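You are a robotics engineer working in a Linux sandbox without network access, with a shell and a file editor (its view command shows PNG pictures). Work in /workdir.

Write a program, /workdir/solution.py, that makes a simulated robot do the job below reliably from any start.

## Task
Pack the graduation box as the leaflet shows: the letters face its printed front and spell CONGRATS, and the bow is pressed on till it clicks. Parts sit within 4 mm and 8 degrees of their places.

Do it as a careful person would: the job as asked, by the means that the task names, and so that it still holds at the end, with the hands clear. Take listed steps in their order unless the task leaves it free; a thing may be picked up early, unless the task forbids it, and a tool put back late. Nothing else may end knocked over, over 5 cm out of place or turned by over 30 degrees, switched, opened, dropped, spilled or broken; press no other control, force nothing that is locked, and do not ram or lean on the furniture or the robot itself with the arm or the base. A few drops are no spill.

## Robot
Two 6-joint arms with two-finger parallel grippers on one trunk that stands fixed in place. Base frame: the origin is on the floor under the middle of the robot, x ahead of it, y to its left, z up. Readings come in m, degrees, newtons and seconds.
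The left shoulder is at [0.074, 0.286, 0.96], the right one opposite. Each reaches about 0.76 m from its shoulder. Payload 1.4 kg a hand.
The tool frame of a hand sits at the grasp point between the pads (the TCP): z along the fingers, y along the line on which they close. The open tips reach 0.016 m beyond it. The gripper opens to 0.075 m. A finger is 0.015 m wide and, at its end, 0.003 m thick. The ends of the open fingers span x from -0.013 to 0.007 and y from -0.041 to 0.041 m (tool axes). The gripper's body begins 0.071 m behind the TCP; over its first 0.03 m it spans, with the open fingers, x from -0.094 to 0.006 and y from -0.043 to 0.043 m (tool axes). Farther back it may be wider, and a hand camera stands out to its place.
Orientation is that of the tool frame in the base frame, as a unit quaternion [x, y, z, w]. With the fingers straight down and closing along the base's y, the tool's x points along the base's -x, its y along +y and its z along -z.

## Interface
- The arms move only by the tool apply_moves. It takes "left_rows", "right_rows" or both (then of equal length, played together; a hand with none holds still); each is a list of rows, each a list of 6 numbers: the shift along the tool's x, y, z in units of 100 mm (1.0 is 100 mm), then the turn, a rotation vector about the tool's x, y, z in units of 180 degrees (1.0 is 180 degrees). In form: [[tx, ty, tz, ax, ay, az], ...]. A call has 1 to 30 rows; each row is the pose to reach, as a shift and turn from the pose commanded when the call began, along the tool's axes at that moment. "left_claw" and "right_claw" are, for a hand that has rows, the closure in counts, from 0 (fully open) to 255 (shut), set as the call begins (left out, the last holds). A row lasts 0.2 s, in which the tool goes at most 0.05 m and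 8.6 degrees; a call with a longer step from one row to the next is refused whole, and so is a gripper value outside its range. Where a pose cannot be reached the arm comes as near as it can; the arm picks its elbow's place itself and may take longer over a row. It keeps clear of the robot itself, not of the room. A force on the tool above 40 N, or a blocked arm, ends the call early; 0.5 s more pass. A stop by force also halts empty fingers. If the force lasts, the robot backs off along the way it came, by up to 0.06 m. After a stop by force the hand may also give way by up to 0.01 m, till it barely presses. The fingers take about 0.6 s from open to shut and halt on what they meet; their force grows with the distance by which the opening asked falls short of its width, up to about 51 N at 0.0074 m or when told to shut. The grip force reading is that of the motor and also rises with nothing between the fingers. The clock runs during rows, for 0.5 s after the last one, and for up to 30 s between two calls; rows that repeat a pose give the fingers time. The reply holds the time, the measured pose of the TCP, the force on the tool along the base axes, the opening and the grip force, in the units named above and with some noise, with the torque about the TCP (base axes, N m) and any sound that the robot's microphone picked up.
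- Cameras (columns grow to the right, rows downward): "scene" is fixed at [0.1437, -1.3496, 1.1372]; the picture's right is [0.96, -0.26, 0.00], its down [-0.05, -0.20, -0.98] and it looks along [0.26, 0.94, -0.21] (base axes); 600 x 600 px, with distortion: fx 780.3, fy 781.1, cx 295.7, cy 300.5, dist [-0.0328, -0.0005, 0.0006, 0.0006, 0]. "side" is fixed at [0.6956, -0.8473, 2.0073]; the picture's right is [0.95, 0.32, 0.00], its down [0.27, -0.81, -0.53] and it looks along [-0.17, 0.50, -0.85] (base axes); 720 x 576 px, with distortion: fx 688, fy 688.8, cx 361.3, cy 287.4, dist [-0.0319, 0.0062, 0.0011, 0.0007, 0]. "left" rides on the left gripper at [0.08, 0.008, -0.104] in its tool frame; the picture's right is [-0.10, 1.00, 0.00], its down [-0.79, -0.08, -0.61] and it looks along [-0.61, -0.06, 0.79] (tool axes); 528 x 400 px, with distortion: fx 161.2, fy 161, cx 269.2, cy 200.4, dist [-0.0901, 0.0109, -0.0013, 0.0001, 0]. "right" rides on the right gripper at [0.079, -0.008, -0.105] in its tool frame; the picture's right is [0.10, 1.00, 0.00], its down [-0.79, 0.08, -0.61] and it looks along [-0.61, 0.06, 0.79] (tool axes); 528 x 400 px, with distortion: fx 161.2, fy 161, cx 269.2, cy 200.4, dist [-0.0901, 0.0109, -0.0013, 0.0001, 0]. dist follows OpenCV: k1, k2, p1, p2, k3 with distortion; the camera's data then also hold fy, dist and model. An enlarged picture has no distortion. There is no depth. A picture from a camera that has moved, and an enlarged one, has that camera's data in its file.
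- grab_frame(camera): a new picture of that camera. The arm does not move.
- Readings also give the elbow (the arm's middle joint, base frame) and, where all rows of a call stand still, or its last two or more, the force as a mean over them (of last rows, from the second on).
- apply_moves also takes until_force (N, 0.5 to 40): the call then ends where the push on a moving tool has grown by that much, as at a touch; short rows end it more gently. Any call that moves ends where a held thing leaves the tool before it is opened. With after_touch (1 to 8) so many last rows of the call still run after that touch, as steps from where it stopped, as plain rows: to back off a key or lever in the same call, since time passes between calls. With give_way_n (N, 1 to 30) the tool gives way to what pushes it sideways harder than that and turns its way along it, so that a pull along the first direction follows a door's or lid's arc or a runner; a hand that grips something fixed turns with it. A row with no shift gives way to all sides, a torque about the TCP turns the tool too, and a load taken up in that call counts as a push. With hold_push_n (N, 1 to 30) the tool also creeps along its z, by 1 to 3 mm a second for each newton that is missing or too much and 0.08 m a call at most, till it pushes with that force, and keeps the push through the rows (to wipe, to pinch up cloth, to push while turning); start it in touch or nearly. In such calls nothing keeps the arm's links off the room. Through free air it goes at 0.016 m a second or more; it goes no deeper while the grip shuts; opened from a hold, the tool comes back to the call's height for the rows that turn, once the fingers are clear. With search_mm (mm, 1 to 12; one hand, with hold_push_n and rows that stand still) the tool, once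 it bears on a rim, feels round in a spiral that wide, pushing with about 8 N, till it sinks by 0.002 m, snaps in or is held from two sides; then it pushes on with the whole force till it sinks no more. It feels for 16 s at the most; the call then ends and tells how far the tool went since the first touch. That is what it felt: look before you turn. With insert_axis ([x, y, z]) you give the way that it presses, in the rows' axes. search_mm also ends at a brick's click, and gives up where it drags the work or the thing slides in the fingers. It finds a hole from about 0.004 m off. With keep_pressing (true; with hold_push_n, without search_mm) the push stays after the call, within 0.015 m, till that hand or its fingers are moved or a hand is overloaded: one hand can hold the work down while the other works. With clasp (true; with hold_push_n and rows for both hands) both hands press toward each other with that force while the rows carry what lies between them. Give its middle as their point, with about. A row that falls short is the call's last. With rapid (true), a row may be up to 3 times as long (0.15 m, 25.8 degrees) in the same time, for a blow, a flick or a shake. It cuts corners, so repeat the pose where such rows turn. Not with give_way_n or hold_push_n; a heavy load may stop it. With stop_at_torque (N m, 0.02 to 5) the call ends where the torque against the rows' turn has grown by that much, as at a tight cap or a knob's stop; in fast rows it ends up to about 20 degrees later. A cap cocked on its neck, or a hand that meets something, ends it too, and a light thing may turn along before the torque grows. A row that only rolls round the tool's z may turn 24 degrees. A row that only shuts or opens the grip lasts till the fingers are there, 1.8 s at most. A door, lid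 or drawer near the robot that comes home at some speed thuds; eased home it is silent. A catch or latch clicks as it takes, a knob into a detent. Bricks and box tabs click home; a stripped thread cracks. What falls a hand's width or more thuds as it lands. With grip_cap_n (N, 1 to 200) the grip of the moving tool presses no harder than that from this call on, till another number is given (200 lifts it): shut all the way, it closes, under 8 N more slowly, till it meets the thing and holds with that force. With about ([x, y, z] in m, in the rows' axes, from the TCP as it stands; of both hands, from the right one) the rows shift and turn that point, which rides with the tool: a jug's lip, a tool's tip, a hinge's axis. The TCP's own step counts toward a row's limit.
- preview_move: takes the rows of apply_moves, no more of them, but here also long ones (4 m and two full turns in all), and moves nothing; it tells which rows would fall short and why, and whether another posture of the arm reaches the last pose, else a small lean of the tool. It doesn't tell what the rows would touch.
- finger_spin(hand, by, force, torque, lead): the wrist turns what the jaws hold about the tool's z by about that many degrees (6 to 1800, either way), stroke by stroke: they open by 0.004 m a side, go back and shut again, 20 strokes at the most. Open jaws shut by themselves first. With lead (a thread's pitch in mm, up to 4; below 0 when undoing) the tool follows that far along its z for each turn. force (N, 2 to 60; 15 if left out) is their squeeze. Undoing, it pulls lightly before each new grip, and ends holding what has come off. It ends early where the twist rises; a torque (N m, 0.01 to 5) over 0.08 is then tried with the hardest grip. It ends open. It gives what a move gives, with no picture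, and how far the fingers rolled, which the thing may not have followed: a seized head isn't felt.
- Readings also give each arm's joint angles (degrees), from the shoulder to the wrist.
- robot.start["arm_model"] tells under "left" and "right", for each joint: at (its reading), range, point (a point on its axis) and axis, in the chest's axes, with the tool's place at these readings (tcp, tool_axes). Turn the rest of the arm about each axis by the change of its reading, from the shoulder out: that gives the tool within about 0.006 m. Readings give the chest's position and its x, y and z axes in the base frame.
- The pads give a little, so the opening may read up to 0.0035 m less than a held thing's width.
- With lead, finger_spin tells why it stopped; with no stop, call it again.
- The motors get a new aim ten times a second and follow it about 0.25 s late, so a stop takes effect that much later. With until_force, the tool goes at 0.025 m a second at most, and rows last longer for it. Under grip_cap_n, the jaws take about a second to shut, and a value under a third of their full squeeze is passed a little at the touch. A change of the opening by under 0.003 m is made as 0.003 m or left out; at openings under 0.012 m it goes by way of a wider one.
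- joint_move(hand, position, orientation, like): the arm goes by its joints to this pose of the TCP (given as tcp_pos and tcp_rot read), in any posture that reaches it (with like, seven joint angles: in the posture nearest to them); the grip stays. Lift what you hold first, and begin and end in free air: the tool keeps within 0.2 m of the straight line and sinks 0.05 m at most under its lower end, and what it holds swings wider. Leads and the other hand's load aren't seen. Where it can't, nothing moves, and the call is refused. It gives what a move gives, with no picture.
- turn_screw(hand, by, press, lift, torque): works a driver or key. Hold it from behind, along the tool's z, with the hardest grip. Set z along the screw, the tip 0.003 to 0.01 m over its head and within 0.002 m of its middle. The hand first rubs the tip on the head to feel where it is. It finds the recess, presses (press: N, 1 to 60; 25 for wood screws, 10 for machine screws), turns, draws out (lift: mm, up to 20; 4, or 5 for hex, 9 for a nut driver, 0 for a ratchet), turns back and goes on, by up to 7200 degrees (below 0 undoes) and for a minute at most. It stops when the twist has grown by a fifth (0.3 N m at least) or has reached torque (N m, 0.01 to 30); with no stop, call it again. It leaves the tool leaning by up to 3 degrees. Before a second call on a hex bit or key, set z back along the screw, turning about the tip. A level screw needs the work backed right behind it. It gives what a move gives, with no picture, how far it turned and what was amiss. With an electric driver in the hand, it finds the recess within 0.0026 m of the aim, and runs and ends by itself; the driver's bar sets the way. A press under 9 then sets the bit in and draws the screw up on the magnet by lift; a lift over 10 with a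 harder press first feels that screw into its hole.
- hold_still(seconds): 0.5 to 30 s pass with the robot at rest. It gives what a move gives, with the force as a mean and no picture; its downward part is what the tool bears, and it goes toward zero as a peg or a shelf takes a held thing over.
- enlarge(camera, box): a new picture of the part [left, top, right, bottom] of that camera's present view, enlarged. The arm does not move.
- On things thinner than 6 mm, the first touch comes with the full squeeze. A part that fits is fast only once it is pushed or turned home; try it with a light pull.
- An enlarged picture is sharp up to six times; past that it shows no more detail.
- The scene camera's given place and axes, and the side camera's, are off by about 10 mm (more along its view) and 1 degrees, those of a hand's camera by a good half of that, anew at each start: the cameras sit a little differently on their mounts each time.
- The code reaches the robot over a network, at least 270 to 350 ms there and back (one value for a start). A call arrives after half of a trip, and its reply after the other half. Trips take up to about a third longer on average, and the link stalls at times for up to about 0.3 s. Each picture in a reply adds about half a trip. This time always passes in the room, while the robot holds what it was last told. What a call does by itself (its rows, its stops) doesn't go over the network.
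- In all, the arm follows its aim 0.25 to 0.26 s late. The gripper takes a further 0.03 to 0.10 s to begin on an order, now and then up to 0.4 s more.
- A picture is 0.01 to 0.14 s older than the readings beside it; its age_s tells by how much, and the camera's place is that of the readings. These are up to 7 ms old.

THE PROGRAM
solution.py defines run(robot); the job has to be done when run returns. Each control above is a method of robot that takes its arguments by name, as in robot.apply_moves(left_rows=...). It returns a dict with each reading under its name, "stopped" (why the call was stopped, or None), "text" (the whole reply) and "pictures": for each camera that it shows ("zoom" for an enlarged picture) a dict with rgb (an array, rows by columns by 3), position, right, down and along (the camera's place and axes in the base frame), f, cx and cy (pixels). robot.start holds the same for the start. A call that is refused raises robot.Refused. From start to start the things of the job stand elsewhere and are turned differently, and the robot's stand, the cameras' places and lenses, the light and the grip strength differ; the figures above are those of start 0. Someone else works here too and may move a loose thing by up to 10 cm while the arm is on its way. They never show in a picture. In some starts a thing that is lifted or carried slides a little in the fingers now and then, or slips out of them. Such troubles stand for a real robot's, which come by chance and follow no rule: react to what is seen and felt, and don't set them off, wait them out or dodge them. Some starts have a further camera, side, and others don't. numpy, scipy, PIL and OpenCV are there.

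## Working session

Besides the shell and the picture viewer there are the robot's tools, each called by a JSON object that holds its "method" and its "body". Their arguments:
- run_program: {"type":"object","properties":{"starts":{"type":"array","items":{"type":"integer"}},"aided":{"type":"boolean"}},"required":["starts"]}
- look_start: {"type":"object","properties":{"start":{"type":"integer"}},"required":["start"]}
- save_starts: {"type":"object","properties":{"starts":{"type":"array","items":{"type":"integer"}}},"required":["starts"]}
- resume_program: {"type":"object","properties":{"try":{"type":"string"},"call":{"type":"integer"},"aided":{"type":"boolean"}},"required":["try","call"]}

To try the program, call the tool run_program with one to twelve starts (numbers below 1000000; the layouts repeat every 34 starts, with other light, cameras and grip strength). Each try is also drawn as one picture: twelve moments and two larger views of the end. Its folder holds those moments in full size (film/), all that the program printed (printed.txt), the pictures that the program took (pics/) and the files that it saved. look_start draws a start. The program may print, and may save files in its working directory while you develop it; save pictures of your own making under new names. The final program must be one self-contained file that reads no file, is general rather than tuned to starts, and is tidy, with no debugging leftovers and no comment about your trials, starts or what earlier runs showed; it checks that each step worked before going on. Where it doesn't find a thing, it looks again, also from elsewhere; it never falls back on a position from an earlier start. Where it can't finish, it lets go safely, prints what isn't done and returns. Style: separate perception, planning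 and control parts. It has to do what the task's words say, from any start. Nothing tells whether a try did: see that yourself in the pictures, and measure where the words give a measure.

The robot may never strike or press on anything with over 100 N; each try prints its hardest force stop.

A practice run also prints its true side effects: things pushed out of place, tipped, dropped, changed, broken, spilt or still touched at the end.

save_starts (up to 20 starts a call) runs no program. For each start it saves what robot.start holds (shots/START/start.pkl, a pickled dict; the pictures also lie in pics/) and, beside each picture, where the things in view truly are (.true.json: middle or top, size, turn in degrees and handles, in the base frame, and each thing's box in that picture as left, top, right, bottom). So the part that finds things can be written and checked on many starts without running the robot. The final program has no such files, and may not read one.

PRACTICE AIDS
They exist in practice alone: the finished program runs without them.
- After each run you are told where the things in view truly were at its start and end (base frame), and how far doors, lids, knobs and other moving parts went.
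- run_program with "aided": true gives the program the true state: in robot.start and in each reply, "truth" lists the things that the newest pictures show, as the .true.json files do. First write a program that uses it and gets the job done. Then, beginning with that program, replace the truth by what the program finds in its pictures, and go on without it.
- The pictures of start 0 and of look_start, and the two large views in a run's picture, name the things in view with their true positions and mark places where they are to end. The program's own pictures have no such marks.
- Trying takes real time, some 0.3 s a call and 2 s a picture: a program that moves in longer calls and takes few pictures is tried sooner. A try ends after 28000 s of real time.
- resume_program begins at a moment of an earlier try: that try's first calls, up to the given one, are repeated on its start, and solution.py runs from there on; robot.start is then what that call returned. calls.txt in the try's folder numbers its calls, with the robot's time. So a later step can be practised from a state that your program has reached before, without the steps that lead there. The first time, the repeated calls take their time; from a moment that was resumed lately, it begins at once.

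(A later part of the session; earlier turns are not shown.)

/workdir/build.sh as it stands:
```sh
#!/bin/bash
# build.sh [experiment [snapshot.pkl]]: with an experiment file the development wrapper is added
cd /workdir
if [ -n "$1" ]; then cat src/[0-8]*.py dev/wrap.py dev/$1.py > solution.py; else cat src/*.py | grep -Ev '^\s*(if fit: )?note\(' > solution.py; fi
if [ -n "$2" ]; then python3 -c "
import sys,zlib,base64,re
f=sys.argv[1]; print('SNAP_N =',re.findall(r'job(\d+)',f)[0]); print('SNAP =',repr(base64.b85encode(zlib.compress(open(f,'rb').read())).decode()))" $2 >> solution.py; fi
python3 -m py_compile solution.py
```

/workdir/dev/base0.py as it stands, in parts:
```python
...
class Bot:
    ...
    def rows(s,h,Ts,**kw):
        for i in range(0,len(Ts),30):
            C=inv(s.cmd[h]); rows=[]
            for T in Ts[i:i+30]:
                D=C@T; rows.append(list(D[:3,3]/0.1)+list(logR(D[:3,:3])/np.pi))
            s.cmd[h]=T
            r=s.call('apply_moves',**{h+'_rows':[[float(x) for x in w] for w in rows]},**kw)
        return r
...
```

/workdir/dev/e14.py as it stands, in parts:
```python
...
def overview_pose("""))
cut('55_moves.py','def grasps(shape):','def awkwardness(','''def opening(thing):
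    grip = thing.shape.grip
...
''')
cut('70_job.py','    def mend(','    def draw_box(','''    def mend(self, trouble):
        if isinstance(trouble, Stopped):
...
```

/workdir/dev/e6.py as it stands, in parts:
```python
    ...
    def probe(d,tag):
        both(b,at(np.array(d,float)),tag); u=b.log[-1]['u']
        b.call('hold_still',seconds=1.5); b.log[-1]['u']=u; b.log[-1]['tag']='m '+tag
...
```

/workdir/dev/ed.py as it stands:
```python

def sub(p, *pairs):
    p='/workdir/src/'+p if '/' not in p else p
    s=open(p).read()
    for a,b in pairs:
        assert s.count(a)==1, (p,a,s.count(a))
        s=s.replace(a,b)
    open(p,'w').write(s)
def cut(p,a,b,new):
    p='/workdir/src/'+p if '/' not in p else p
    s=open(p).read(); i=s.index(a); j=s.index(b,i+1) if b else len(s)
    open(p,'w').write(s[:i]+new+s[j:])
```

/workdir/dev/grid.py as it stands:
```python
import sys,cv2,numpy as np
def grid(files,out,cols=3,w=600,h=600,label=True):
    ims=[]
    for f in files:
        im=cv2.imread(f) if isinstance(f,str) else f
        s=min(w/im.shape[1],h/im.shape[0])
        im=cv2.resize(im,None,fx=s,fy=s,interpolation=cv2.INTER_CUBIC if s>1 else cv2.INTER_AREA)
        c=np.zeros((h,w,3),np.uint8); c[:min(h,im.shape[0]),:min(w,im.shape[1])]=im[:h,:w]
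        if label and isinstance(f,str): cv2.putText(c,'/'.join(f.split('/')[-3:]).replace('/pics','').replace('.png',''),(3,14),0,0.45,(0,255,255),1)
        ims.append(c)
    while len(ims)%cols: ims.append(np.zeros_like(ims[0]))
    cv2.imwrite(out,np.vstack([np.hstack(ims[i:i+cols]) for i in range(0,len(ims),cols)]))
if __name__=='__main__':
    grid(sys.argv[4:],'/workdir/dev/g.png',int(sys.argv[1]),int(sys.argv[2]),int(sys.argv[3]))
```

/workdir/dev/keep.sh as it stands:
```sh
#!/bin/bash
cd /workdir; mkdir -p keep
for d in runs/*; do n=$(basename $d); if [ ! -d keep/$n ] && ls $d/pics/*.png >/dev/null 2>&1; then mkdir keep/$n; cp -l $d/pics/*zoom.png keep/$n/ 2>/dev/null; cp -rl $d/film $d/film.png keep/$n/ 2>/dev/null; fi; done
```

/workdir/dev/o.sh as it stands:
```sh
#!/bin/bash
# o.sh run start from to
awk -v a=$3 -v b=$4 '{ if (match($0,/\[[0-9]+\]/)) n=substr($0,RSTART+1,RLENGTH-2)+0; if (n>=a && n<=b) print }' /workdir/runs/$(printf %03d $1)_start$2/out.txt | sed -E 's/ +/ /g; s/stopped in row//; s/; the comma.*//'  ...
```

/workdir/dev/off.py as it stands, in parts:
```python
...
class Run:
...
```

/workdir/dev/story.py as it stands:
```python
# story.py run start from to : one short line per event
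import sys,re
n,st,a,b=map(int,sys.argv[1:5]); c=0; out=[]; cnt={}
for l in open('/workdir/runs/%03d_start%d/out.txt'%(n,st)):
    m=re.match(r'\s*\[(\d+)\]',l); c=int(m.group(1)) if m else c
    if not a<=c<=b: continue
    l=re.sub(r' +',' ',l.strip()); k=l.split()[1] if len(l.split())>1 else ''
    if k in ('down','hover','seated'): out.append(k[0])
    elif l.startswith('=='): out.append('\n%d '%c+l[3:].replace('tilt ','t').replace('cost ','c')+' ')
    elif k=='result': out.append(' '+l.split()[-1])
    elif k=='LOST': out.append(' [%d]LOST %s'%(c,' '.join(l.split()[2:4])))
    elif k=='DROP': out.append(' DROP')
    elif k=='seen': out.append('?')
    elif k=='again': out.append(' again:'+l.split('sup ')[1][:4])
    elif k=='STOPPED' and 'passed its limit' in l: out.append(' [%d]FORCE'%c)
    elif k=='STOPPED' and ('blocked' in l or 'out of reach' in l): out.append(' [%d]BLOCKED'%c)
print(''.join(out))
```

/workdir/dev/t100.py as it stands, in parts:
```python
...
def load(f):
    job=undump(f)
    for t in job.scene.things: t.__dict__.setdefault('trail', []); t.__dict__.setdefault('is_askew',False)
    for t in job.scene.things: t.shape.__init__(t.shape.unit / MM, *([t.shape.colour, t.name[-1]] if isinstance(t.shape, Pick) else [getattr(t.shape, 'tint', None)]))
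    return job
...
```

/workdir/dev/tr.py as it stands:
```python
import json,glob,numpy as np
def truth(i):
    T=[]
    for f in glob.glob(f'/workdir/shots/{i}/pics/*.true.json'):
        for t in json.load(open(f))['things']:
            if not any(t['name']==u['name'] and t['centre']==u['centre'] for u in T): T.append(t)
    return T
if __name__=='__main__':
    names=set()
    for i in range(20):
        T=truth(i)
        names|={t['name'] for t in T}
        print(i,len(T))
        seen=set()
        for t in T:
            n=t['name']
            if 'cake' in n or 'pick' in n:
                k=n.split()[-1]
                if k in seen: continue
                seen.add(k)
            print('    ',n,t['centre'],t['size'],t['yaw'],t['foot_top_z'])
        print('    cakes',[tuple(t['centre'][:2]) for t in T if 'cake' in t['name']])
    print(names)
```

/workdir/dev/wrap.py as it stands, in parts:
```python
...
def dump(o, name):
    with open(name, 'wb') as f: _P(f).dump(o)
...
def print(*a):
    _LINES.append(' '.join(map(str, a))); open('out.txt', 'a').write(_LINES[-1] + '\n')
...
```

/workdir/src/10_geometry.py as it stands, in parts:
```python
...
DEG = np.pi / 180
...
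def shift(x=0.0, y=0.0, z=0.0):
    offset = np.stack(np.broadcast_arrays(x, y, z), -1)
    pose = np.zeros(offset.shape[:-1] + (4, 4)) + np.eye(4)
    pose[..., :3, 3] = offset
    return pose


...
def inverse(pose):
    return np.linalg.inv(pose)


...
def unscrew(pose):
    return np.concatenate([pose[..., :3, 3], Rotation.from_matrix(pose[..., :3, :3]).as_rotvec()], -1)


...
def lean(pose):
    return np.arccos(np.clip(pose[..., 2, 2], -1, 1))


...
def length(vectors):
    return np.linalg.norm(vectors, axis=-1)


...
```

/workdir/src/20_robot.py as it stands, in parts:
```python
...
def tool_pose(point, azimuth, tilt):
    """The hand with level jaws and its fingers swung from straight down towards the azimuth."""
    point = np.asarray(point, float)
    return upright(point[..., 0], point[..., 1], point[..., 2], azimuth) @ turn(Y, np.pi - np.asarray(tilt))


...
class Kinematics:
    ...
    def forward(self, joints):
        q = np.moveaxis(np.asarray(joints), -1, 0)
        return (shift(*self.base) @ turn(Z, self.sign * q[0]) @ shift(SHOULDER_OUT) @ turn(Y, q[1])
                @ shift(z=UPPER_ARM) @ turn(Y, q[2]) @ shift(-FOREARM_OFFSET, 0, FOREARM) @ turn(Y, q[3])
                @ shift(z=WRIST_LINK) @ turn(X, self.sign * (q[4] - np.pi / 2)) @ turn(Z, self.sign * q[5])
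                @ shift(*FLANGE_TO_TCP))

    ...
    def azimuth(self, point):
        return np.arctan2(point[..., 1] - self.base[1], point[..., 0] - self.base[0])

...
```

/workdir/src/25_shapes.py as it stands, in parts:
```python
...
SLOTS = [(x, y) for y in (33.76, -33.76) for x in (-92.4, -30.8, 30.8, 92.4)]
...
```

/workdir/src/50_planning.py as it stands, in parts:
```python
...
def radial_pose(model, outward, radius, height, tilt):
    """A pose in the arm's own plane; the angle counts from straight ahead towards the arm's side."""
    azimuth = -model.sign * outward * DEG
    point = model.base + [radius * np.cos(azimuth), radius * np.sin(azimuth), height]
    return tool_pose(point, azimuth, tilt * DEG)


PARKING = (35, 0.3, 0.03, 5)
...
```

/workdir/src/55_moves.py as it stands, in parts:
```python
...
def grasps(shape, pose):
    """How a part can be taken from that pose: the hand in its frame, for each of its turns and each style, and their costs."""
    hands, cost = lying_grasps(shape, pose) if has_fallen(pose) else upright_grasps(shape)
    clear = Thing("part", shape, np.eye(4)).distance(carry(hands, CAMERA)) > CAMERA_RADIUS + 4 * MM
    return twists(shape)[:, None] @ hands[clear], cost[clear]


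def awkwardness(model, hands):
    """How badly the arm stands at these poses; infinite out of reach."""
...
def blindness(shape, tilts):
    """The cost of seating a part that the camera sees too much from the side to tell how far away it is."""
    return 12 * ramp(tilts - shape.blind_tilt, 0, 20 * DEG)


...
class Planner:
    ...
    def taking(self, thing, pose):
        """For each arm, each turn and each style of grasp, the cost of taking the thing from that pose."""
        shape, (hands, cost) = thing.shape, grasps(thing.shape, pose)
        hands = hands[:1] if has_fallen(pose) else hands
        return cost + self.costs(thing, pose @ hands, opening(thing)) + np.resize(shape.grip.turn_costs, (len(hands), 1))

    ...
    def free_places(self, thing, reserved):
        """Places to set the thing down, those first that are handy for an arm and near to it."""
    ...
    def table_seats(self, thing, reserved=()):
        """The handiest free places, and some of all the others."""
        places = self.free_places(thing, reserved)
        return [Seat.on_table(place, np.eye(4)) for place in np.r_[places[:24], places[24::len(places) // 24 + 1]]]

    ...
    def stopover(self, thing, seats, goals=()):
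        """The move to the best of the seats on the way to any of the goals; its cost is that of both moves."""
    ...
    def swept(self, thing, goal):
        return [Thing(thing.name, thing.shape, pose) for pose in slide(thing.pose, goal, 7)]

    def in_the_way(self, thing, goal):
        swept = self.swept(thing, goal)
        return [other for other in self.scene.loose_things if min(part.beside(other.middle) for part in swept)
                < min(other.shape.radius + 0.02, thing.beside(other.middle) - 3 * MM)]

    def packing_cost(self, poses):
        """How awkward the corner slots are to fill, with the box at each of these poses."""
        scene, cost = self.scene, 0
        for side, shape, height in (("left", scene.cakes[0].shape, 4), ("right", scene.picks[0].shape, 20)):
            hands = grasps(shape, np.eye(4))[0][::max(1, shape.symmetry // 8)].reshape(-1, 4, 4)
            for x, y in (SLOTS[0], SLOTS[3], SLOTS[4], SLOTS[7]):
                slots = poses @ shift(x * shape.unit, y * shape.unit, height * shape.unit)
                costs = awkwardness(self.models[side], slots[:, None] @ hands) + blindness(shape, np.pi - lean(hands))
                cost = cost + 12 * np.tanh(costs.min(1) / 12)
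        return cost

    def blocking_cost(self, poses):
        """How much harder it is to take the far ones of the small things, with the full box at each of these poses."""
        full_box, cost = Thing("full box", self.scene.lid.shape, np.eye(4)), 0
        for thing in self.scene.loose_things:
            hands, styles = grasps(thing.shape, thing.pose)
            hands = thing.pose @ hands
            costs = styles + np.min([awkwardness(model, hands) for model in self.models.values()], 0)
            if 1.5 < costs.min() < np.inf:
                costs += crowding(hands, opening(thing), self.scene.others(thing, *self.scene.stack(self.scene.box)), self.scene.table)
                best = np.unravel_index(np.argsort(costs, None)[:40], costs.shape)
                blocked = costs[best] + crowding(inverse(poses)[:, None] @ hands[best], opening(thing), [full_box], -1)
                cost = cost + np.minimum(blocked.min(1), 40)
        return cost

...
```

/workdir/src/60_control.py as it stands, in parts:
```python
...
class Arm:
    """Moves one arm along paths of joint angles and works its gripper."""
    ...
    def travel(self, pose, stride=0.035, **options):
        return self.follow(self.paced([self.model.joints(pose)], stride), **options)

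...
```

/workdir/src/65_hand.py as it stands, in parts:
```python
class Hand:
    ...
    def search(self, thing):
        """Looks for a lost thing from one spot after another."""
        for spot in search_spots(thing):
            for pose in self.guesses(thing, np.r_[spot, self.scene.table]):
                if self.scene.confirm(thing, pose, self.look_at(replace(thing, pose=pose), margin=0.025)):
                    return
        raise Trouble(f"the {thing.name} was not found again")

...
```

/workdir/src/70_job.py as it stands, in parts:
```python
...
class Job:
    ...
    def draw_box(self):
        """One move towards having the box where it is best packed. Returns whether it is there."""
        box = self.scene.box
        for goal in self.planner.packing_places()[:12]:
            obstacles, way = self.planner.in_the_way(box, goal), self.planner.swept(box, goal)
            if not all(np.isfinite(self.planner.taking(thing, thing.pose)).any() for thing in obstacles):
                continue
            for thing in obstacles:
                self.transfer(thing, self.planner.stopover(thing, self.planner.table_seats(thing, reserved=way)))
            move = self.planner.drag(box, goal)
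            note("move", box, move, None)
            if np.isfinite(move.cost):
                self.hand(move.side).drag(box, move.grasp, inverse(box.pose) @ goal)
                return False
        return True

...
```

```bash
cd /workdir/dev && python3 - <<'E'
from ed import *
cut('55_moves.py','    def packing_cost','    def blocking_cost','''    def packing_cost(self, poses):
        """How awkward the corner slots are to fill, with the box at each of these poses; the far arm needs a stopover."""
        cost = 0
        for things, height in ((self.scene.cakes, 4), (self.scene.picks, 20)):
            shape, source = things[0].shape, np.mean([thing.middle for thing in things], 0)
            hands = grasps(shape, np.eye(4))[0][::max(1, shape.symmetry // 8)].reshape(-1, 4, 4)
            near, far = sorted(self.models.values(), key=lambda model: length(model.base - source))
            for x, y in (SLOTS[0], SLOTS[3], SLOTS[4], SLOTS[7]):
                slots = (poses @ shift(x * shape.unit, y * shape.unit, height * shape.unit))[:, None] @ hands
                costs = np.minimum(awkwardness(near, slots), awkwardness(far, slots) + 3) + blindness(shape, np.pi - lean(hands))
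                cost = cost + 12 * np.tanh(costs.min(1) / 12)
        return cost

''')
E
(python3 t123.py 0 1 2 3 4 5 6 7 8 9 > a.txt &  python3 t123.py 10 11 12 13 14 15 16 17 19 > b.txt; wait); cat a.txt b.txt | sed -E 's/C O N G R A T S/../'
```

```text
0 r>tbl18/16 l'>tbl19/25 bow>tbl35/16 box'(0.42,-0.02,17) ins'48/8>tbl9/15 ins'36/3 c l' r l32/2 l40/3 r l52/6 c .. lid bow 15s
1 l>tbl14/15 bow'>tbl15/10 box'(0.43,-0.00,23) ins'32/2 c l r l l r44/4 l c .. lid52/6>tbl18/27 lid bow' 13s
2 l>tbl10/13 box'(0.48,-0.00,7) TOW ins' c l r l l36/2 r32/2 l c .. lid54/8>tbl15/20 lid bow' 17s
3 r>tbl21/16 bow'>tbl13/20 box'(0.44,-0.02,16) ins'54/8>tbl12/22 ins' c l r l36/2 l r l44/5 c54/8 .. lid40/8 bow' 13s
4 ins'36/3 c' l'36/2 r' l'40/4 l r'40/3 l40/4 c40/4 .. lid36/3 bow' 9s
5 r>tbl19/13 bow'>tbl46/16 box(0.51,0.06,-14) ins'48/16 c l r l32/2 l r36/2 l c54/7 C C' O O' N G R R' A A' T S lid54/7>tbl14/16 lid bow'36/2 12s
6 l>tbl7/12 l'>tbl13/15 bow'>tbl27/21 box'(0.45,-0.06,3) ins' c l' r32/2 l'36/3 l r l c32/2 .. lid36/4 bow' 14s
7 c>tbl26/17 l'>tbl30/20 bow'>tbl32/14 box'(0.50,-0.06,27) ins' c44/5 l' r l l'36/2 r'32/3 l c .. lid36/3 bow' 11s
8 c>tbl13/15 l'>tbl39/22 box'(0.43,-0.08,5) ins'36/4 c l' r32/2 l' l r l c32/2 .. lid32/2 TROUBLE the bow is out of reach 11s
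9 c>tbl14/19 bow>tbl27/22 box(0.47,0.10,1) ins'56/13>tbl13/23 ins'36/3 c l r32/2 l l r56/11 l c C C' O O' N' G R R' A T S lid52/8>tbl15/19 lid bow 14s
10 c>tbl14/16 bow'>tbl24/26 box'(0.44,-0.03,1) ins'48/8>tbl7/23 ins'36/4 c l r l32/2 l r l32/4 c .. lid40/7 bow' 11s
11 l>tbl17/21 l'>tbl17/18 bow>tbl27/15 box'(0.44,-0.04,34) ins'48/7>tbl15/16 ins' c l' r l36/2 l r l c32/2 .. lid bow 19s
12 ins' c l' r' l' l r l c32/2 .. lid bow' 11s
13 ins' c l r' l' l r l'40/3 c32/2 .. lid bow' 10s
14 c>tbl14/13 r>tbl22/16 bow'>tbl18/17 box'(0.44,-0.02,9) ins'54/9>tbl22/20 ins' c l r l36/2 l r l c .. lid62/12>tbl24/19 lid bow' 15s
15 c>tbl30/16 l>tbl5/11 bow'32/3>tbl19/22 box(0.49,-0.05,14) TOW ins'44/15 c l32/3 r36/3 l48/4 l r l54/9 c40/4 .. lid36/3 bow'36/3 13s
16 c'>tbl31/15 l>tbl35/15 bow'>tbl25/18 box'(0.42,-0.01,8) ins'36/3 c l r l32/2 l r l c' .. lid bow' 10s
17 l>tbl12/14 bow>tbl24/23 box'(0.49,-0.00,11) ins'36/3 c l r l36/3 l r l56/11 c .. lid36/5 bow 13s
19 l>tbl21/16 box(0.49,0.05,1) ins'36/4 c l r l l r l c C C' O O' N G R R' A T S lid44/10 TROUBLE the bow is out of reach 9s
```

```bash
cd /workdir/dev && python3 - <<'E'
from ed import *
sub('55_moves.py',("""    def in_the_way(self""","""    def clearing(self, thing, goal):
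        \"\"\"The move that takes a thing out of the box's way, and leaves room to set down an insert that lies far off.\"\"\"
        insert, reserved = self.scene.insert, self.swept(self.scene.box, goal)
        if not insert.base and self.taking(insert, insert.pose).min() > 2:
            reserved += [replace(insert, pose=pose) for pose in self.free_places(insert, reserved)[:1]]
        return self.stopover(thing, self.table_seats(thing, reserved))

    def in_the_way(self"""))
sub('70_job.py',
("""            obstacles, way = self.planner.in_the_way(box, goal), self.planner.swept(box, goal)
""","""            obstacles = self.planner.in_the_way(box, goal)
"""),
("self.planner.stopover(thing, self.planner.table_seats(thing, reserved=way))","self.planner.clearing(thing, goal)"))
E
(python3 t123.py 0 2 3 5 9 > a.txt &  python3 t123.py 10 11 14 15 17 > b.txt; wait); cat a.txt b.txt | sed -E 's/C O N G R A T S/../' | cut -c1-110
```

```text
0 r>tbl18/16 l>tbl32/27 bow>tbl35/16 box'(0.42,-0.02,17) ins'48/8>tbl9/15 ins'36/3 c l r l32/2 l40/3 r l52/6 c
2 l>tbl10/13 box'(0.48,-0.00,7) TOW ins' c l r l l36/2 r32/2 l c .. lid54/8>tbl15/20 lid bow' 16s
3 r>tbl21/16 bow'>tbl13/20 box'(0.44,-0.02,16) ins'54/8>tbl12/22 ins' c l r l36/2 l r l44/5 c54/8 .. lid40/8 b
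5 r>tbl19/13 bow'>tbl47/12 box(0.51,0.06,-14) ins'54/14>tbl7/17 ins'36/6 c l r l32/2 l r36/2 l c54/7 C C' O O'
9 c>tbl14/19 bow>tbl27/22 box(0.47,0.10,1) ins'56/13>tbl13/23 ins'36/3 c l r32/2 l l r56/11 l c C C' O O' N' G
10 c>tbl14/16 bow'>tbl24/26 box'(0.44,-0.03,1) ins'48/8>tbl7/23 ins'36/4 c l r l32/2 l r l32/4 c .. lid40/7 bo
11 l>tbl15/24 l>tbl29/21 bow>tbl27/15 box'(0.44,-0.04,34) ins'44/7>tbl16/27 ins' c l r l36/2 l r l c32/2 .. li
14 c>tbl14/13 r>tbl22/16 bow'>tbl18/17 box'(0.44,-0.02,9) ins'54/9>tbl22/20 ins' c l r l36/2 l r l c .. lid62/
15 c>tbl30/16 l>tbl5/11 bow'>tbl38/10 box(0.49,-0.05,14) TOW ins'36/8 c l32/3 r36/3 l48/4 l r l54/9 c40/4 .. l
17 l>tbl12/14 bow>tbl24/23 box'(0.49,-0.00,11) ins'36/3 c l r l36/3 l r l56/11 c .. lid36/5 bow 13s
```

```bash
cd /workdir && ./build.sh x7
```

```text
(no output)
```

{"method": "run_program", "body": {"starts": [18,19,5,17], "aided": true}}

```text
start 18: the simulator could not run this start; take another

start 19: the simulator could not run this start; take another

start 5: the simulator could not run this start; take another

start 17: the simulator could not run this start; take another
```

```bash
cd /workdir; ls -d runs/06[6-9]*; ls runs/067_start18 2>/dev/null | head; df -h /workdir /tmp | cat; du -sh runs keep 2>/dev/null; free -m; ps aux --sort=-%cpu | head -5 | cut -c1-150
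```

```text
runs/066_start17
runs/066_start18
runs/066_start19
runs/066_start9
Filesystem      Size  Used Avail Use% Mounted on
/dev/vda        252G  9.6G   72G  12% /
/dev/vda        252G  9.6G   72G  12% /
4.3G	runs
904K	keep
               total        used        free      shared  buff/cache   available
Mem:            3984         426        3005          13         828        3558
Swap:              0           0           0
USER       PID %CPU %MEM    VSZ   RSS TTY      STAT START   TIME COMMAND
root         1  0.4  0.3  67296 14508 ?        S<Ll 07:05   3:27 /process_api --firecracker-init --addr 0.0.0.0:2024 --max-ws-buffer-size 32768 --bloc
root       447  0.3  0.0      0     0 ?        I    07:05   2:48 [kdamond.0]
root     27143  0.0  0.0      0     0 ?        I    18:40   0:01 [kworker/1:0-virtio_vsock]
```

{"method": "run_program", "body": {"starts": [52,53], "aided": true}}

```text
start 52: the program ran to its end; ended at 758 s after 406 calls; force stops 0; side effects: none; picture: runs/068_start52/film.png
truly, at the start (base frame, m): graduation gift box middle [0.517, -0.081, 0.746], turned 107.0 degrees; card insert middle [0.599, -0.416, 0.751], turned -119.0 degrees; chocolate bite cake middle [0.328, 0.026, 0.754], turned 110.0 degrees; lemon bite cake middle [0.206, 0.325, 0.754], turned 26.0 degrees; red velvet bite cake middle [0.297, 0.13, 0.754], turned -116.0 degrees; lemon bite cake middle [0.301, 0.322, 0.754], turned 17.0 degrees; lemon bite cake middle [0.245, 0.026, 0.754], turned -156.0 degrees; red velvet bite cake middle [0.431, 0.488, 0.754], turned -79.0 degrees; lemon bite cake middle [0.305, 0.218, 0.754], turned 92.0 degrees; chocolate bite cake middle [0.222, 0.205, 0.754], turned -78.0 degrees; red letter pick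 middle [0.324, -0.378, 0.765], turned -88.0 degrees; orange letter pick middle [0.378, -0.426, 0.765], turned -88.0 degrees; yellow letter pick middle [0.32, -0.279, 0.765], turned -88.0 degrees; green letter pick middle [0.374, -0.326, 0.765], turned -88.0 degrees; teal letter pick middle [0.326, -0.428, 0.765], turned -88.0 degrees; blue letter pick middle [0.372, -0.276, 0.765], turned -88.0 degrees
truly, at the end (base frame, m): graduation gift box middle [0.517, -0.081, 0.746], turned 107.0 degrees; card insert middle [0.517, -0.081, 0.755], turned -73.0 degrees; chocolate bite cake middle [0.512, -0.175, 0.758], turned 70.0 degrees; lemon bite cake middle [0.206, 0.325, 0.754], turned 26.0 degrees; red velvet bite cake middle [0.556, -0.1, 0.758], turned 175.0 degrees; lemon bite cake middle [0.574, -0.158, 0.758], turned 54.0 degrees; lemon bite cake middle [0.494, -0.119, 0.758], turned 130.0 degrees; red velvet bite cake middle [0.476, -0.063, 0.758], turned -141.0 degrees; lemon bite cake middle [0.461, -0.006, 0.758], turned 84.0 degrees; chocolate bite cake middle [0.222, 0.205, 0.754], turned -78.0 degrees; red letter pick middle [0.324, -0.378, 0.765], turned -88.0 degrees; orange letter pick middle [0.378, -0.426, 0.765], turned -88.0 degrees; yellow letter pick middle [0.32, -0.279, 0.765], turned -88.0 degrees; green letter pick middle [0.374, -0.326, 0.765], turned -88.0 degrees; teal letter pick middle [0.326, -0.428, 0.765], turned -88.0 degrees; blue letter pick middle [0.372, -0.276, 0.765], turned -88.0 degrees
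TROUBLE a step kept failing

start 53: the program ran to its end; ended at 1978 s after 1200 calls; force stops 0; side effects: none; picture: runs/068_start53/film.png
truly, at the start (base frame, m): graduation gift box middle [0.607, 0.054, 0.746], turned -88.0 degrees; card insert middle [0.655, -0.239, 0.751], turned -86.0 degrees; chocolate bite cake middle [0.496, 0.406, 0.754], turned -90.0 degrees; lemon bite cake middle [0.421, 0.144, 0.754], turned 78.0 degrees; red velvet bite cake middle [0.42, 0.258, 0.754], turned 133.0 degrees; lemon bite cake middle [0.447, 0.562, 0.754], turned -12.0 degrees; lemon bite cake middle [0.432, 0.337, 0.754], turned -15.0 degrees; red velvet bite cake middle [0.442, 0.469, 0.754], turned -13.0 degrees; lemon bite cake middle [0.522, 0.248, 0.754], turned -14.0 degrees; chocolate bite cake middle [0.597, 0.249, 0.754], turned 3.0 degrees; red letter pick middle [0.479, -0.254, 0.766], turned -84.0 degrees; orange letter pick middle [0.537, -0.299, 0.766], turned -84.0 degrees; yellow letter pick middle [0.468, -0.154, 0.766], turned -84.0 degrees; green letter pick middle [0.526, -0.199, 0.766], turned -84.0 degrees; teal letter pick middle [0.484, -0.305, 0.766], turned -84.0 degrees; blue letter pick middle [0.521, -0.148, 0.766], turned -84.0 degrees
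truly, at the end (base frame, m): graduation gift box middle [0.503, 0.051, 0.746], turned -90.0 degrees; card insert middle [0.502, 0.051, 0.755], turned -90.0 degrees; chocolate bite cake middle [0.534, 0.141, 0.758], turned -157.0 degrees; lemon bite cake middle [0.536, -0.04, 0.758], turned 68.0 degrees; red velvet bite cake middle [0.469, 0.081, 0.758], turned 116.0 degrees; lemon bite cake middle [0.47, 0.02, 0.758], turned -68.0 degrees; lemon bite cake middle [0.534, 0.081, 0.758], turned -22.0 degrees; red velvet bite cake middle [0.536, 0.021, 0.758], turned -59.0 degrees; lemon bite cake middle [0.47, 0.141, 0.758], turned -52.0 degrees; chocolate bite cake middle [0.469, -0.038, 0.758], turned -27.0 degrees; red letter pick middle [0.536, 0.141, 0.784], turned -89.0 degrees; orange letter pick middle [0.536, 0.081, 0.784], turned -89.0 degrees; yellow letter pick middle [0.537, 0.022, 0.784], turned -89.0 degrees; green letter pick middle [0.538, -0.041, 0.784], turned -89.0 degrees; teal letter pick middle [0.469, 0.14, 0.784], turned -89.0 degrees; blue letter pick middle [0.47, 0.082, 0.784], turned -89.0 degrees
[165] lost insert; [1061] lost lid; [1195] snap']; DONE
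```

```bash
cd /workdir/dev; python3 chk.py 68; python3 story.py 68 52 0 9999; ./o.sh 68 52 340 372 130; python3 story.py 68 53 0 9999
```

```text
start52 calls 406 moves 20 fails [] False s 0.964 ins 0.2/0 cake 416.6/0 pick 368.2/15 BAD lemon  416.6/0/0,flavour,chocol 317.5/0/0
start53 calls 1200 moves 29 fails ['513', '581', '731'] True s 0.982 ins 1.2/0 cake 2.3/0 pick 2.4/1

0 insert right t28 c1.8 dhs True
115 chocolate cake right t16 c0.5 dhs True
146 lemon cake right t16 c1.7 dhs True
177 red velvet cake left t28 c1.4 dhs True
223 lemon cake left t12 c0.8 dhs True
254 lemon cake left t48 c8.6 dhs True
285 red velvet cake right t28 c2.6 dhs True
320 lemon cake left t4 c6.2 lean 0 hand 4 -> table lean 0 
326 lemon cake left t4 c4.5 lean 0 hand 4 -> table lean 0 
332 lemon cake left t4 c4.6 lean 0 hand 4 -> table lean 0 
338 lemon cake left t4 c4.5 lean 0 hand 4 -> table lean 0 
344 lemon cake left t4 c4.6 lean 0 hand 4 -> table lean 0 
350 lemon cake left t4 c4.6 lean 0 hand 4 -> table lean 0 
356 lemon cake left t4 c4.6 lean 0 hand 4 -> table lean 0 
362 lemon cake left t4 c4.6 lean 0 hand 4 -> table lean 0 
368 lemon cake left t4 c4.6 lean 0 hand 4 -> table lean 0 
374 lemon cake left t4 c4.6 lean 0 hand 4 -> table lean 0 
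380 lemon cake left t4 c4.9 lean 0 hand 4 -> table lean 0 
386 lemon cake left t4 c4.6 lean 0 hand 4 -> table lean 0 
392 lemon cake left t4 c4.5 lean 0 hand 4 -> table lean 0 
398 lemon cake left t4 c4.7 lean 0 hand 4 -> table lean 0 
[344] locate lemon cake sup 0.84 n 178 d -0.5 0.2 -0.2 | 0.2 -0.0 0.0 | truth -7.7 1.7 2.0 yaw -21.9
== lemon cake left tilt 4 cost 4.6 lean 0 hand 4 -> table lean 0
[350] locate lemon cake sup 0.83 n 178 d 0.2 -0.4 -0.0 | 0.2 -0.1 -0.1 | truth -7.5 1.3 2.0 yaw -22.0
== lemon cake left tilt 4 cost 4.6 lean 0 hand 4 -> table lean 0
[356] locate lemon cake sup 0.84 n 177 d 0.3 0.2 0.0 | 0.3 -0.1 0.0 | truth -7.2 1.5 2.0 yaw -21.9
== lemon cake left tilt 4 cost 4.6 lean 0 hand 4 -> table lean 0
[362] locate lemon cake sup 0.82 n 181 d 0.1 -0.2 -0.1 | 0.1 -0.1 -0.0 | truth -7.0 1.4 1.9 yaw -22.0
== lemon cake left tilt 4 cost 4.6 lean 0 hand 4 -> table lean 0
[368] locate lemon cake sup 0.84 n 180 d -0.1 0.5 0.0 | 0.2 -0.1 0.0 | truth -7.1 1.9 1.9 yaw -21.9
== lemon cake left tilt 4 cost 4.6 lean 0 hand 4 -> table lean 0

0 lemon cake left t8 c0.2 lean 0 hand 8 -> table lean 0 dhs
116 bow left t20 c1.6 lean 0 hand 20 -> table lean 0 dhs
141 box left t20 c0.4 d
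157 insert right t36 c3.9  [165]LOST insert again:0.87
170 insert right t36 c8.1 dhhhhs True
211 chocolate cake left t12 c0.5 dhs True
244 lemon cake left t20 c1.2 dhs True
275 red velvet cake left t24 c1.1 dhs True
306 lemon cake left t32 c1.7 dhs True
343 lemon cake left t8 c0.4 dhs True
374 red velvet cake left t8 c0.3 dhs True
405 lemon cake left t12 c1.3 dhs True
436 chocolate cake left t24 c1.1 dhs True
467 pick C right t20 c5.5 dhhhss False
513 pick C left t24 c1.9 dhss True
547 pick O right t20 c5.7 dhss False
581 pick O left t24 c1.9 dhss True
615 pick N right t28 c5.0 dhhhhss True
667 pick G right t28 c2.3 dhss True
699 pick R right t20 c2.9 dhss False
731 pick R left t24 c1.9 dhss True
765 pick A right t28 c4.1 dhss True
799 pick T right t28 c1.8 dhhhss True
843 pick S right t20 c1.0 dhss True
887 pick N left t28 c1.1 d
905 pick R left t4 c0.2 d
921 pick A left t8 c0.4 d
949 lid left t44 c9.7 dhhhhshhhshhshhshs [1061]LOST lid again:0.94
1066 lid left t40 c6.6 dhhshhhhshs True
1139 bow left t20 c0.8 dhhshs Trued
```

```bash
cd /workdir/dev && cat > t127.py <<'E'
from off import *
R=Run(int(sys.argv[1]),int(sys.argv[2]))
for n,name,kw,e in R.log:
    if int(sys.argv[3])<=n<=int(sys.argv[4]) and name!='enlarge':
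        print(n,name,e.get('stopped'),[ (k[:200],str(v)[:200]) for k,v in e.items() if 'reach' in k or 'short' in k],e['left_tcp_pos'],e['left_joint angles'])
for m in R.moves:
    if int(sys.argv[3])<=m['call']<=int(sys.argv[4]): print(m['call'],(m['goal']/DEG).round(1))
E
python3 t127.py 68 52 321 332
```

```text
321 apply_moves None [] [0.3109, 0.478, 0.9904] [-35.7, 9.0, 0.0, 91.7, 70.3, 88.2, -4.2]
322 joint_move None [] [0.3109, 0.478, 0.9904] [-35.7, 9.0, 0.0, 91.7, 70.3, 88.2, -4.2]
323 apply_moves None [] [0.3109, 0.478, 0.9904] [-35.7, 9.0, 0.0, 91.7, 70.3, 88.2, -4.2]
324 joint_move None [] [0.3097, 0.4777, 0.9913] [-35.9, 8.9, 0.0, 91.6, 70.6, 88.1, -4.3]
325 apply_moves None [] [0.1978, 0.3241, 0.9905] [-9.5, -26.8, 0.0, 121.7, 77.3, 88.2, -8.2]
327 apply_moves None [('left hand out of reach, approached as far as the arm can', "row 8 (row 8: the arm would meet the robot's body; short by 0.013 m and 0.0 degrees)")] [0.2007, 0.3226, 0.9376] [-9.2, -27.0, 0.0, 133.8, 65.1, 87.9, -7.9]
328 joint_move None [] [0.2012, 0.3233, 0.9376] [-9.3, -27.0, 0.0, 133.8, 65.0, 88.0, -7.8]
329 apply_moves None [] [0.1998, 0.3245, 0.9527] [-9.8, -27.1, 0.0, 130.4, 68.8, 88.0, -8.2]
330 joint_move None [] [0.1999, 0.3245, 0.9527] [-9.8, -27.1, 0.0, 130.4, 68.7, 88.0, -8.2]
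331 apply_moves None [] [0.2049, 0.3233, 0.9538] [-8.5, -26.3, 0.0, 129.8, 68.3, 88.4, -8.3]
321 [21.8 47.9 36.7 72.3 90.5  0.2]
323 [-33.7  17.1  82.8  80.   88.7  -0.8]
325 [ -9.3 -26.3 121.5  76.9  88.1  -7.7]
328 [ -9.2 -12.3 157.   27.4  88.1  -7.7]
329 [ -9.4 -27.  130.5  68.4  88.   -7.7]
331 [ -9.1 -26.4 130.1  68.4  88.   -8.5]
```

```bash
cd /workdir && cat > dev/x13.py <<'E'
def run(robot):
    import re
    arm = Arm(robot, 'left'); other = Arm(robot, 'right')
    Arm.follow = _follow
    for a in (other, arm): a.travel(radial_pose(a.model, *PARKING))
    arm.travel(radial_pose(arm.model, 0, 0.27, 0.05, 0))
    here = arm.model.forward(arm.command); out = []
    for y, x, tilt, roll in itertools.product([0.3, 0.2, 0.08, 0.42], [0.18, 0.2, 0.22, 0.24, 0.27], [-28, -12, 4], [0, 80]):
        az = arm.model.azimuth(np.array([x, y, 0])); zs = np.arange(1.02, 0.765, -0.0125)
        poses = tool_pose(np.c_[0 * zs + x, 0 * zs + y, zs], az + roll * DEG, tilt * DEG)
        steps = unscrew(inverse(here) @ poses) / ([0.1] * 3 + [np.pi] * 3)
        try: t = robot.preview_move(left_rows=steps.tolist())['text']
        except robot.Refused as e: t = 'REFUSED %s' % e
        out.append((x, y, tilt, roll, t))
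    _pk.dump(out, open('probe.pkl', 'wb'))
E
./build.sh x13
```

```text
(no output)
```

{"method": "run_program", "body": {"starts": [52], "aided": true}}

```text
start 52: the program ran to its end; ended at 56 s after 123 calls; force stops 0; side effects: none; picture: runs/069_start52/film.png
truly, at the start (base frame, m): graduation gift box middle [0.517, -0.081, 0.746], turned 107.0 degrees; card insert middle [0.599, -0.416, 0.751], turned -119.0 degrees; chocolate bite cake middle [0.328, 0.026, 0.754], turned 110.0 degrees; lemon bite cake middle [0.206, 0.325, 0.754], turned 26.0 degrees; red velvet bite cake middle [0.297, 0.13, 0.754], turned -116.0 degrees; lemon bite cake middle [0.301, 0.322, 0.754], turned 17.0 degrees; lemon bite cake middle [0.245, 0.026, 0.754], turned -156.0 degrees; red velvet bite cake middle [0.431, 0.488, 0.754], turned -79.0 degrees; lemon bite cake middle [0.305, 0.218, 0.754], turned 92.0 degrees; chocolate bite cake middle [0.222, 0.205, 0.754], turned -78.0 degrees; red letter pick middle [0.324, -0.378, 0.765], turned -88.0 degrees; orange letter pick middle [0.378, -0.426, 0.765], turned -88.0 degrees; yellow letter pick middle [0.32, -0.279, 0.765], turned -88.0 degrees; green letter pick middle [0.374, -0.326, 0.765], turned -88.0 degrees; teal letter pick middle [0.326, -0.428, 0.765], turned -88.0 degrees; blue letter pick middle [0.372, -0.276, 0.765], turned -88.0 degrees
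truly, at the end (base frame, m): graduation gift box middle [0.517, -0.081, 0.746], turned 107.0 degrees; card insert middle [0.599, -0.416, 0.751], turned -119.0 degrees; chocolate bite cake middle [0.328, 0.026, 0.754], turned 110.0 degrees; lemon bite cake middle [0.206, 0.325, 0.754], turned 26.0 degrees; red velvet bite cake middle [0.297, 0.13, 0.754], turned -116.0 degrees; lemon bite cake middle [0.301, 0.322, 0.754], turned 17.0 degrees; lemon bite cake middle [0.245, 0.026, 0.754], turned -156.0 degrees; red velvet bite cake middle [0.431, 0.488, 0.754], turned -79.0 degrees; lemon bite cake middle [0.305, 0.218, 0.754], turned 92.0 degrees; chocolate bite cake middle [0.222, 0.205, 0.754], turned -78.0 degrees; red letter pick middle [0.324, -0.378, 0.765], turned -88.0 degrees; orange letter pick middle [0.378, -0.426, 0.765], turned -88.0 degrees; yellow letter pick middle [0.32, -0.279, 0.765], turned -88.0 degrees; green letter pick middle [0.374, -0.326, 0.765], turned -88.0 degrees; teal letter pick middle [0.326, -0.428, 0.765], turned -88.0 degrees; blue letter pick middle [0.372, -0.276, 0.765], turned -88.0 degrees
```

```bash
cd /workdir/dev && python3 - <<'E'
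import pickle,re
o=pickle.load(open('../runs/069_start52/probe.pkl','rb'))
print(o[10][:4],o[10][4][:900])
E
```

```text
(0.2, 0.3, 4, 0) left hand would fall short: row 9, 10, 11, 12, 13, 14, 15, 16, 17, 18, 19, 20, 21 (row 9: the arm would meet the robot's body; short by 0.006 m and 0.0 degrees; no clear posture reaches the last pose from here; it does with the tool turned by [-11.0, 11.0, -1.0] degrees about the base axes)
```

```bash
cd /workdir/dev && cat > t128.py <<'E'
import pickle,re,numpy as np
o=pickle.load(open('../runs/069_start52/probe.pkl','rb')); zs=np.arange(1.02,0.765,-0.0125); last=None; D=[]
for x,y,t,r,txt in o:
    m=re.search(r'short: row ([\d, ]+)\(row \d+: ([^;]*);',txt)
    if (x,y)!=last and __name__=='__main__': print('\n',x,y,end=': ')
    last=(x,y); rows=[]; why=''
    if m: rows=[int(v) for v in m.group(1).split(',')]; why=m.group(2)
    D.append((x,y,t,r,rows,why))
    if __name__=='__main__': print('t%d r%d'%(t,r),('%.2f-%.2f %s'%(zs[rows[0]-1],zs[rows[-1]-1],'B' if 'body' in why else 'J' if 'joint' in why else why[:25]) if rows else 'ok'),end=' | ')
E
python3 t128.py
```

```text
 0.18 0.3: t-28 r0 1.02-0.97 J | t-28 r80 1.02-0.77 J | t-12 r0 1.02-0.77 J | t-12 r80 1.02-0.77 J | t4 r0 0.93-0.77 B | t4 r80 1.02-0.77 J | 
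 0.2 0.3: t-28 r0 1.02-0.97 J | t-28 r80 1.02-0.77 J | t-12 r0 1.02-0.77 J | t-12 r80 1.02-0.77 J | t4 r0 0.92-0.77 B | t4 r80 1.02-0.77 J | 
 0.22 0.3: t-28 r0 1.02-0.97 J | t-28 r80 1.02-0.77 J | t-12 r0 1.02-1.01 J | t-12 r80 1.02-0.77 J | t4 r0 0.90-0.77 B | t4 r80 0.82-0.77 B | 
 0.24 0.3: t-28 r0 1.02-0.96 J | t-28 r80 1.02-1.01 J | t-12 r0 1.02-1.01 J | t-12 r80 1.02-1.02 J | t4 r0 ok | t4 r80 ok | 
 0.27 0.3: t-28 r0 1.02-0.96 J | t-28 r80 1.02-1.01 J | t-12 r0 1.02-1.01 J | t-12 r80 ok | t4 r0 ok | t4 r80 ok | 
 0.18 0.2: t-28 r0 1.02-0.77 J | t-28 r80 1.02-0.77 J | t-12 r0 1.02-0.77 J | t-12 r80 1.02-0.77 J | t4 r0 0.90-0.77 B | t4 r80 0.87-0.77 B | 
 0.2 0.2: t-28 r0 1.02-0.96 J | t-28 r80 1.02-0.77 J | t-12 r0 1.02-1.01 J | t-12 r80 1.02-0.77 J | t4 r0 0.87-0.77 B | t4 r80 0.85-0.77 B | 
 0.22 0.2: t-28 r0 1.02-0.96 J | t-28 r80 1.02-1.01 J | t-12 r0 1.02-1.01 J | t-12 r80 ok | t4 r0 ok | t4 r80 ok | 
 0.24 0.2: t-28 r0 1.02-0.96 J | t-28 r80 1.02-1.01 J | t-12 r0 1.02-1.01 J | t-12 r80 ok | t4 r0 ok | t4 r80 ok | 
 0.27 0.2: t-28 r0 1.02-0.95 J | t-28 r80 1.02-1.01 J | t-12 r0 1.02-1.01 J | t-12 r80 ok | t4 r0 ok | t4 r80 ok | 
 0.18 0.08: t-28 r0 1.02-0.77 J | t-28 r80 1.02-0.77 J | t-12 r0 1.02-0.77 J | t-12 r80 0.87-0.77 B | t4 r0 0.87-0.77 B | t4 r80 0.87-0.77 B | 
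 0.2 0.08: t-28 r0 1.02-0.77 J | t-28 r80 1.02-1.00 J | t-12 r0 1.02-0.77 J | t-12 r80 ok | t4 r0 0.87-0.77 B | t4 r80 ok | 
 0.22 0.08: t-28 r0 1.02-0.92 J | t-28 r80 1.02-1.00 J | t-12 r0 1.02-1.00 J | t-12 r80 ok | t4 r0 0.80-0.77 B | t4 r80 ok | 
 0.24 0.08: t-28 r0 1.02-0.91 J | t-28 r80 1.02-1.00 J | t-12 r0 1.02-0.98 J | t-12 r80 ok | t4 r0 ok | t4 r80 ok | 
 0.27 0.08: t-28 r0 1.02-0.88 J | t-28 r80 1.02-1.00 J | t-12 r0 1.02-0.97 J | t-12 r80 ok | t4 r0 ok | t4 r80 ok | 
 0.18 0.42: t-28 r0 1.02-0.96 J | t-28 r80 1.02-0.77 J | t-12 r0 1.02-1.01 J | t-12 r80 1.02-0.77 J | t4 r0 0.87-0.77 B | t4 r80 0.87-0.77 B | 
 0.2 0.42: t-28 r0 1.02-0.96 J | t-28 r80 1.02-0.77 J | t-12 r0 1.02-1.01 J | t-12 r80 1.02-0.77 J | t4 r0 ok | t4 r80 0.87-0.77 B | 
 0.22 0.42: t-28 r0 1.02-0.96 J | t-28 r80 1.02-0.77 J | t-12 r0 1.02-1.01 J | t-12 r80 0.85-0.77 B | t4 r0 ok | t4 r80 0.83-0.77 B | 
 0.24 0.42: t-28 r0 1.02-0.95 J | t-28 r80 1.02-1.01 J | t-12 r0 1.02-1.01 J | t-12 r80 ok | t4 r0 ok | t4 r80 ok | 
 0.27 0.42: t-28 r0 1.02-0.93 J | t-28 r80 1.02-1.01 J | t-12 r0 1.02-1.00 J | t-12 r80 ok | t4 r0 ok | t4 r80 ok | 
```

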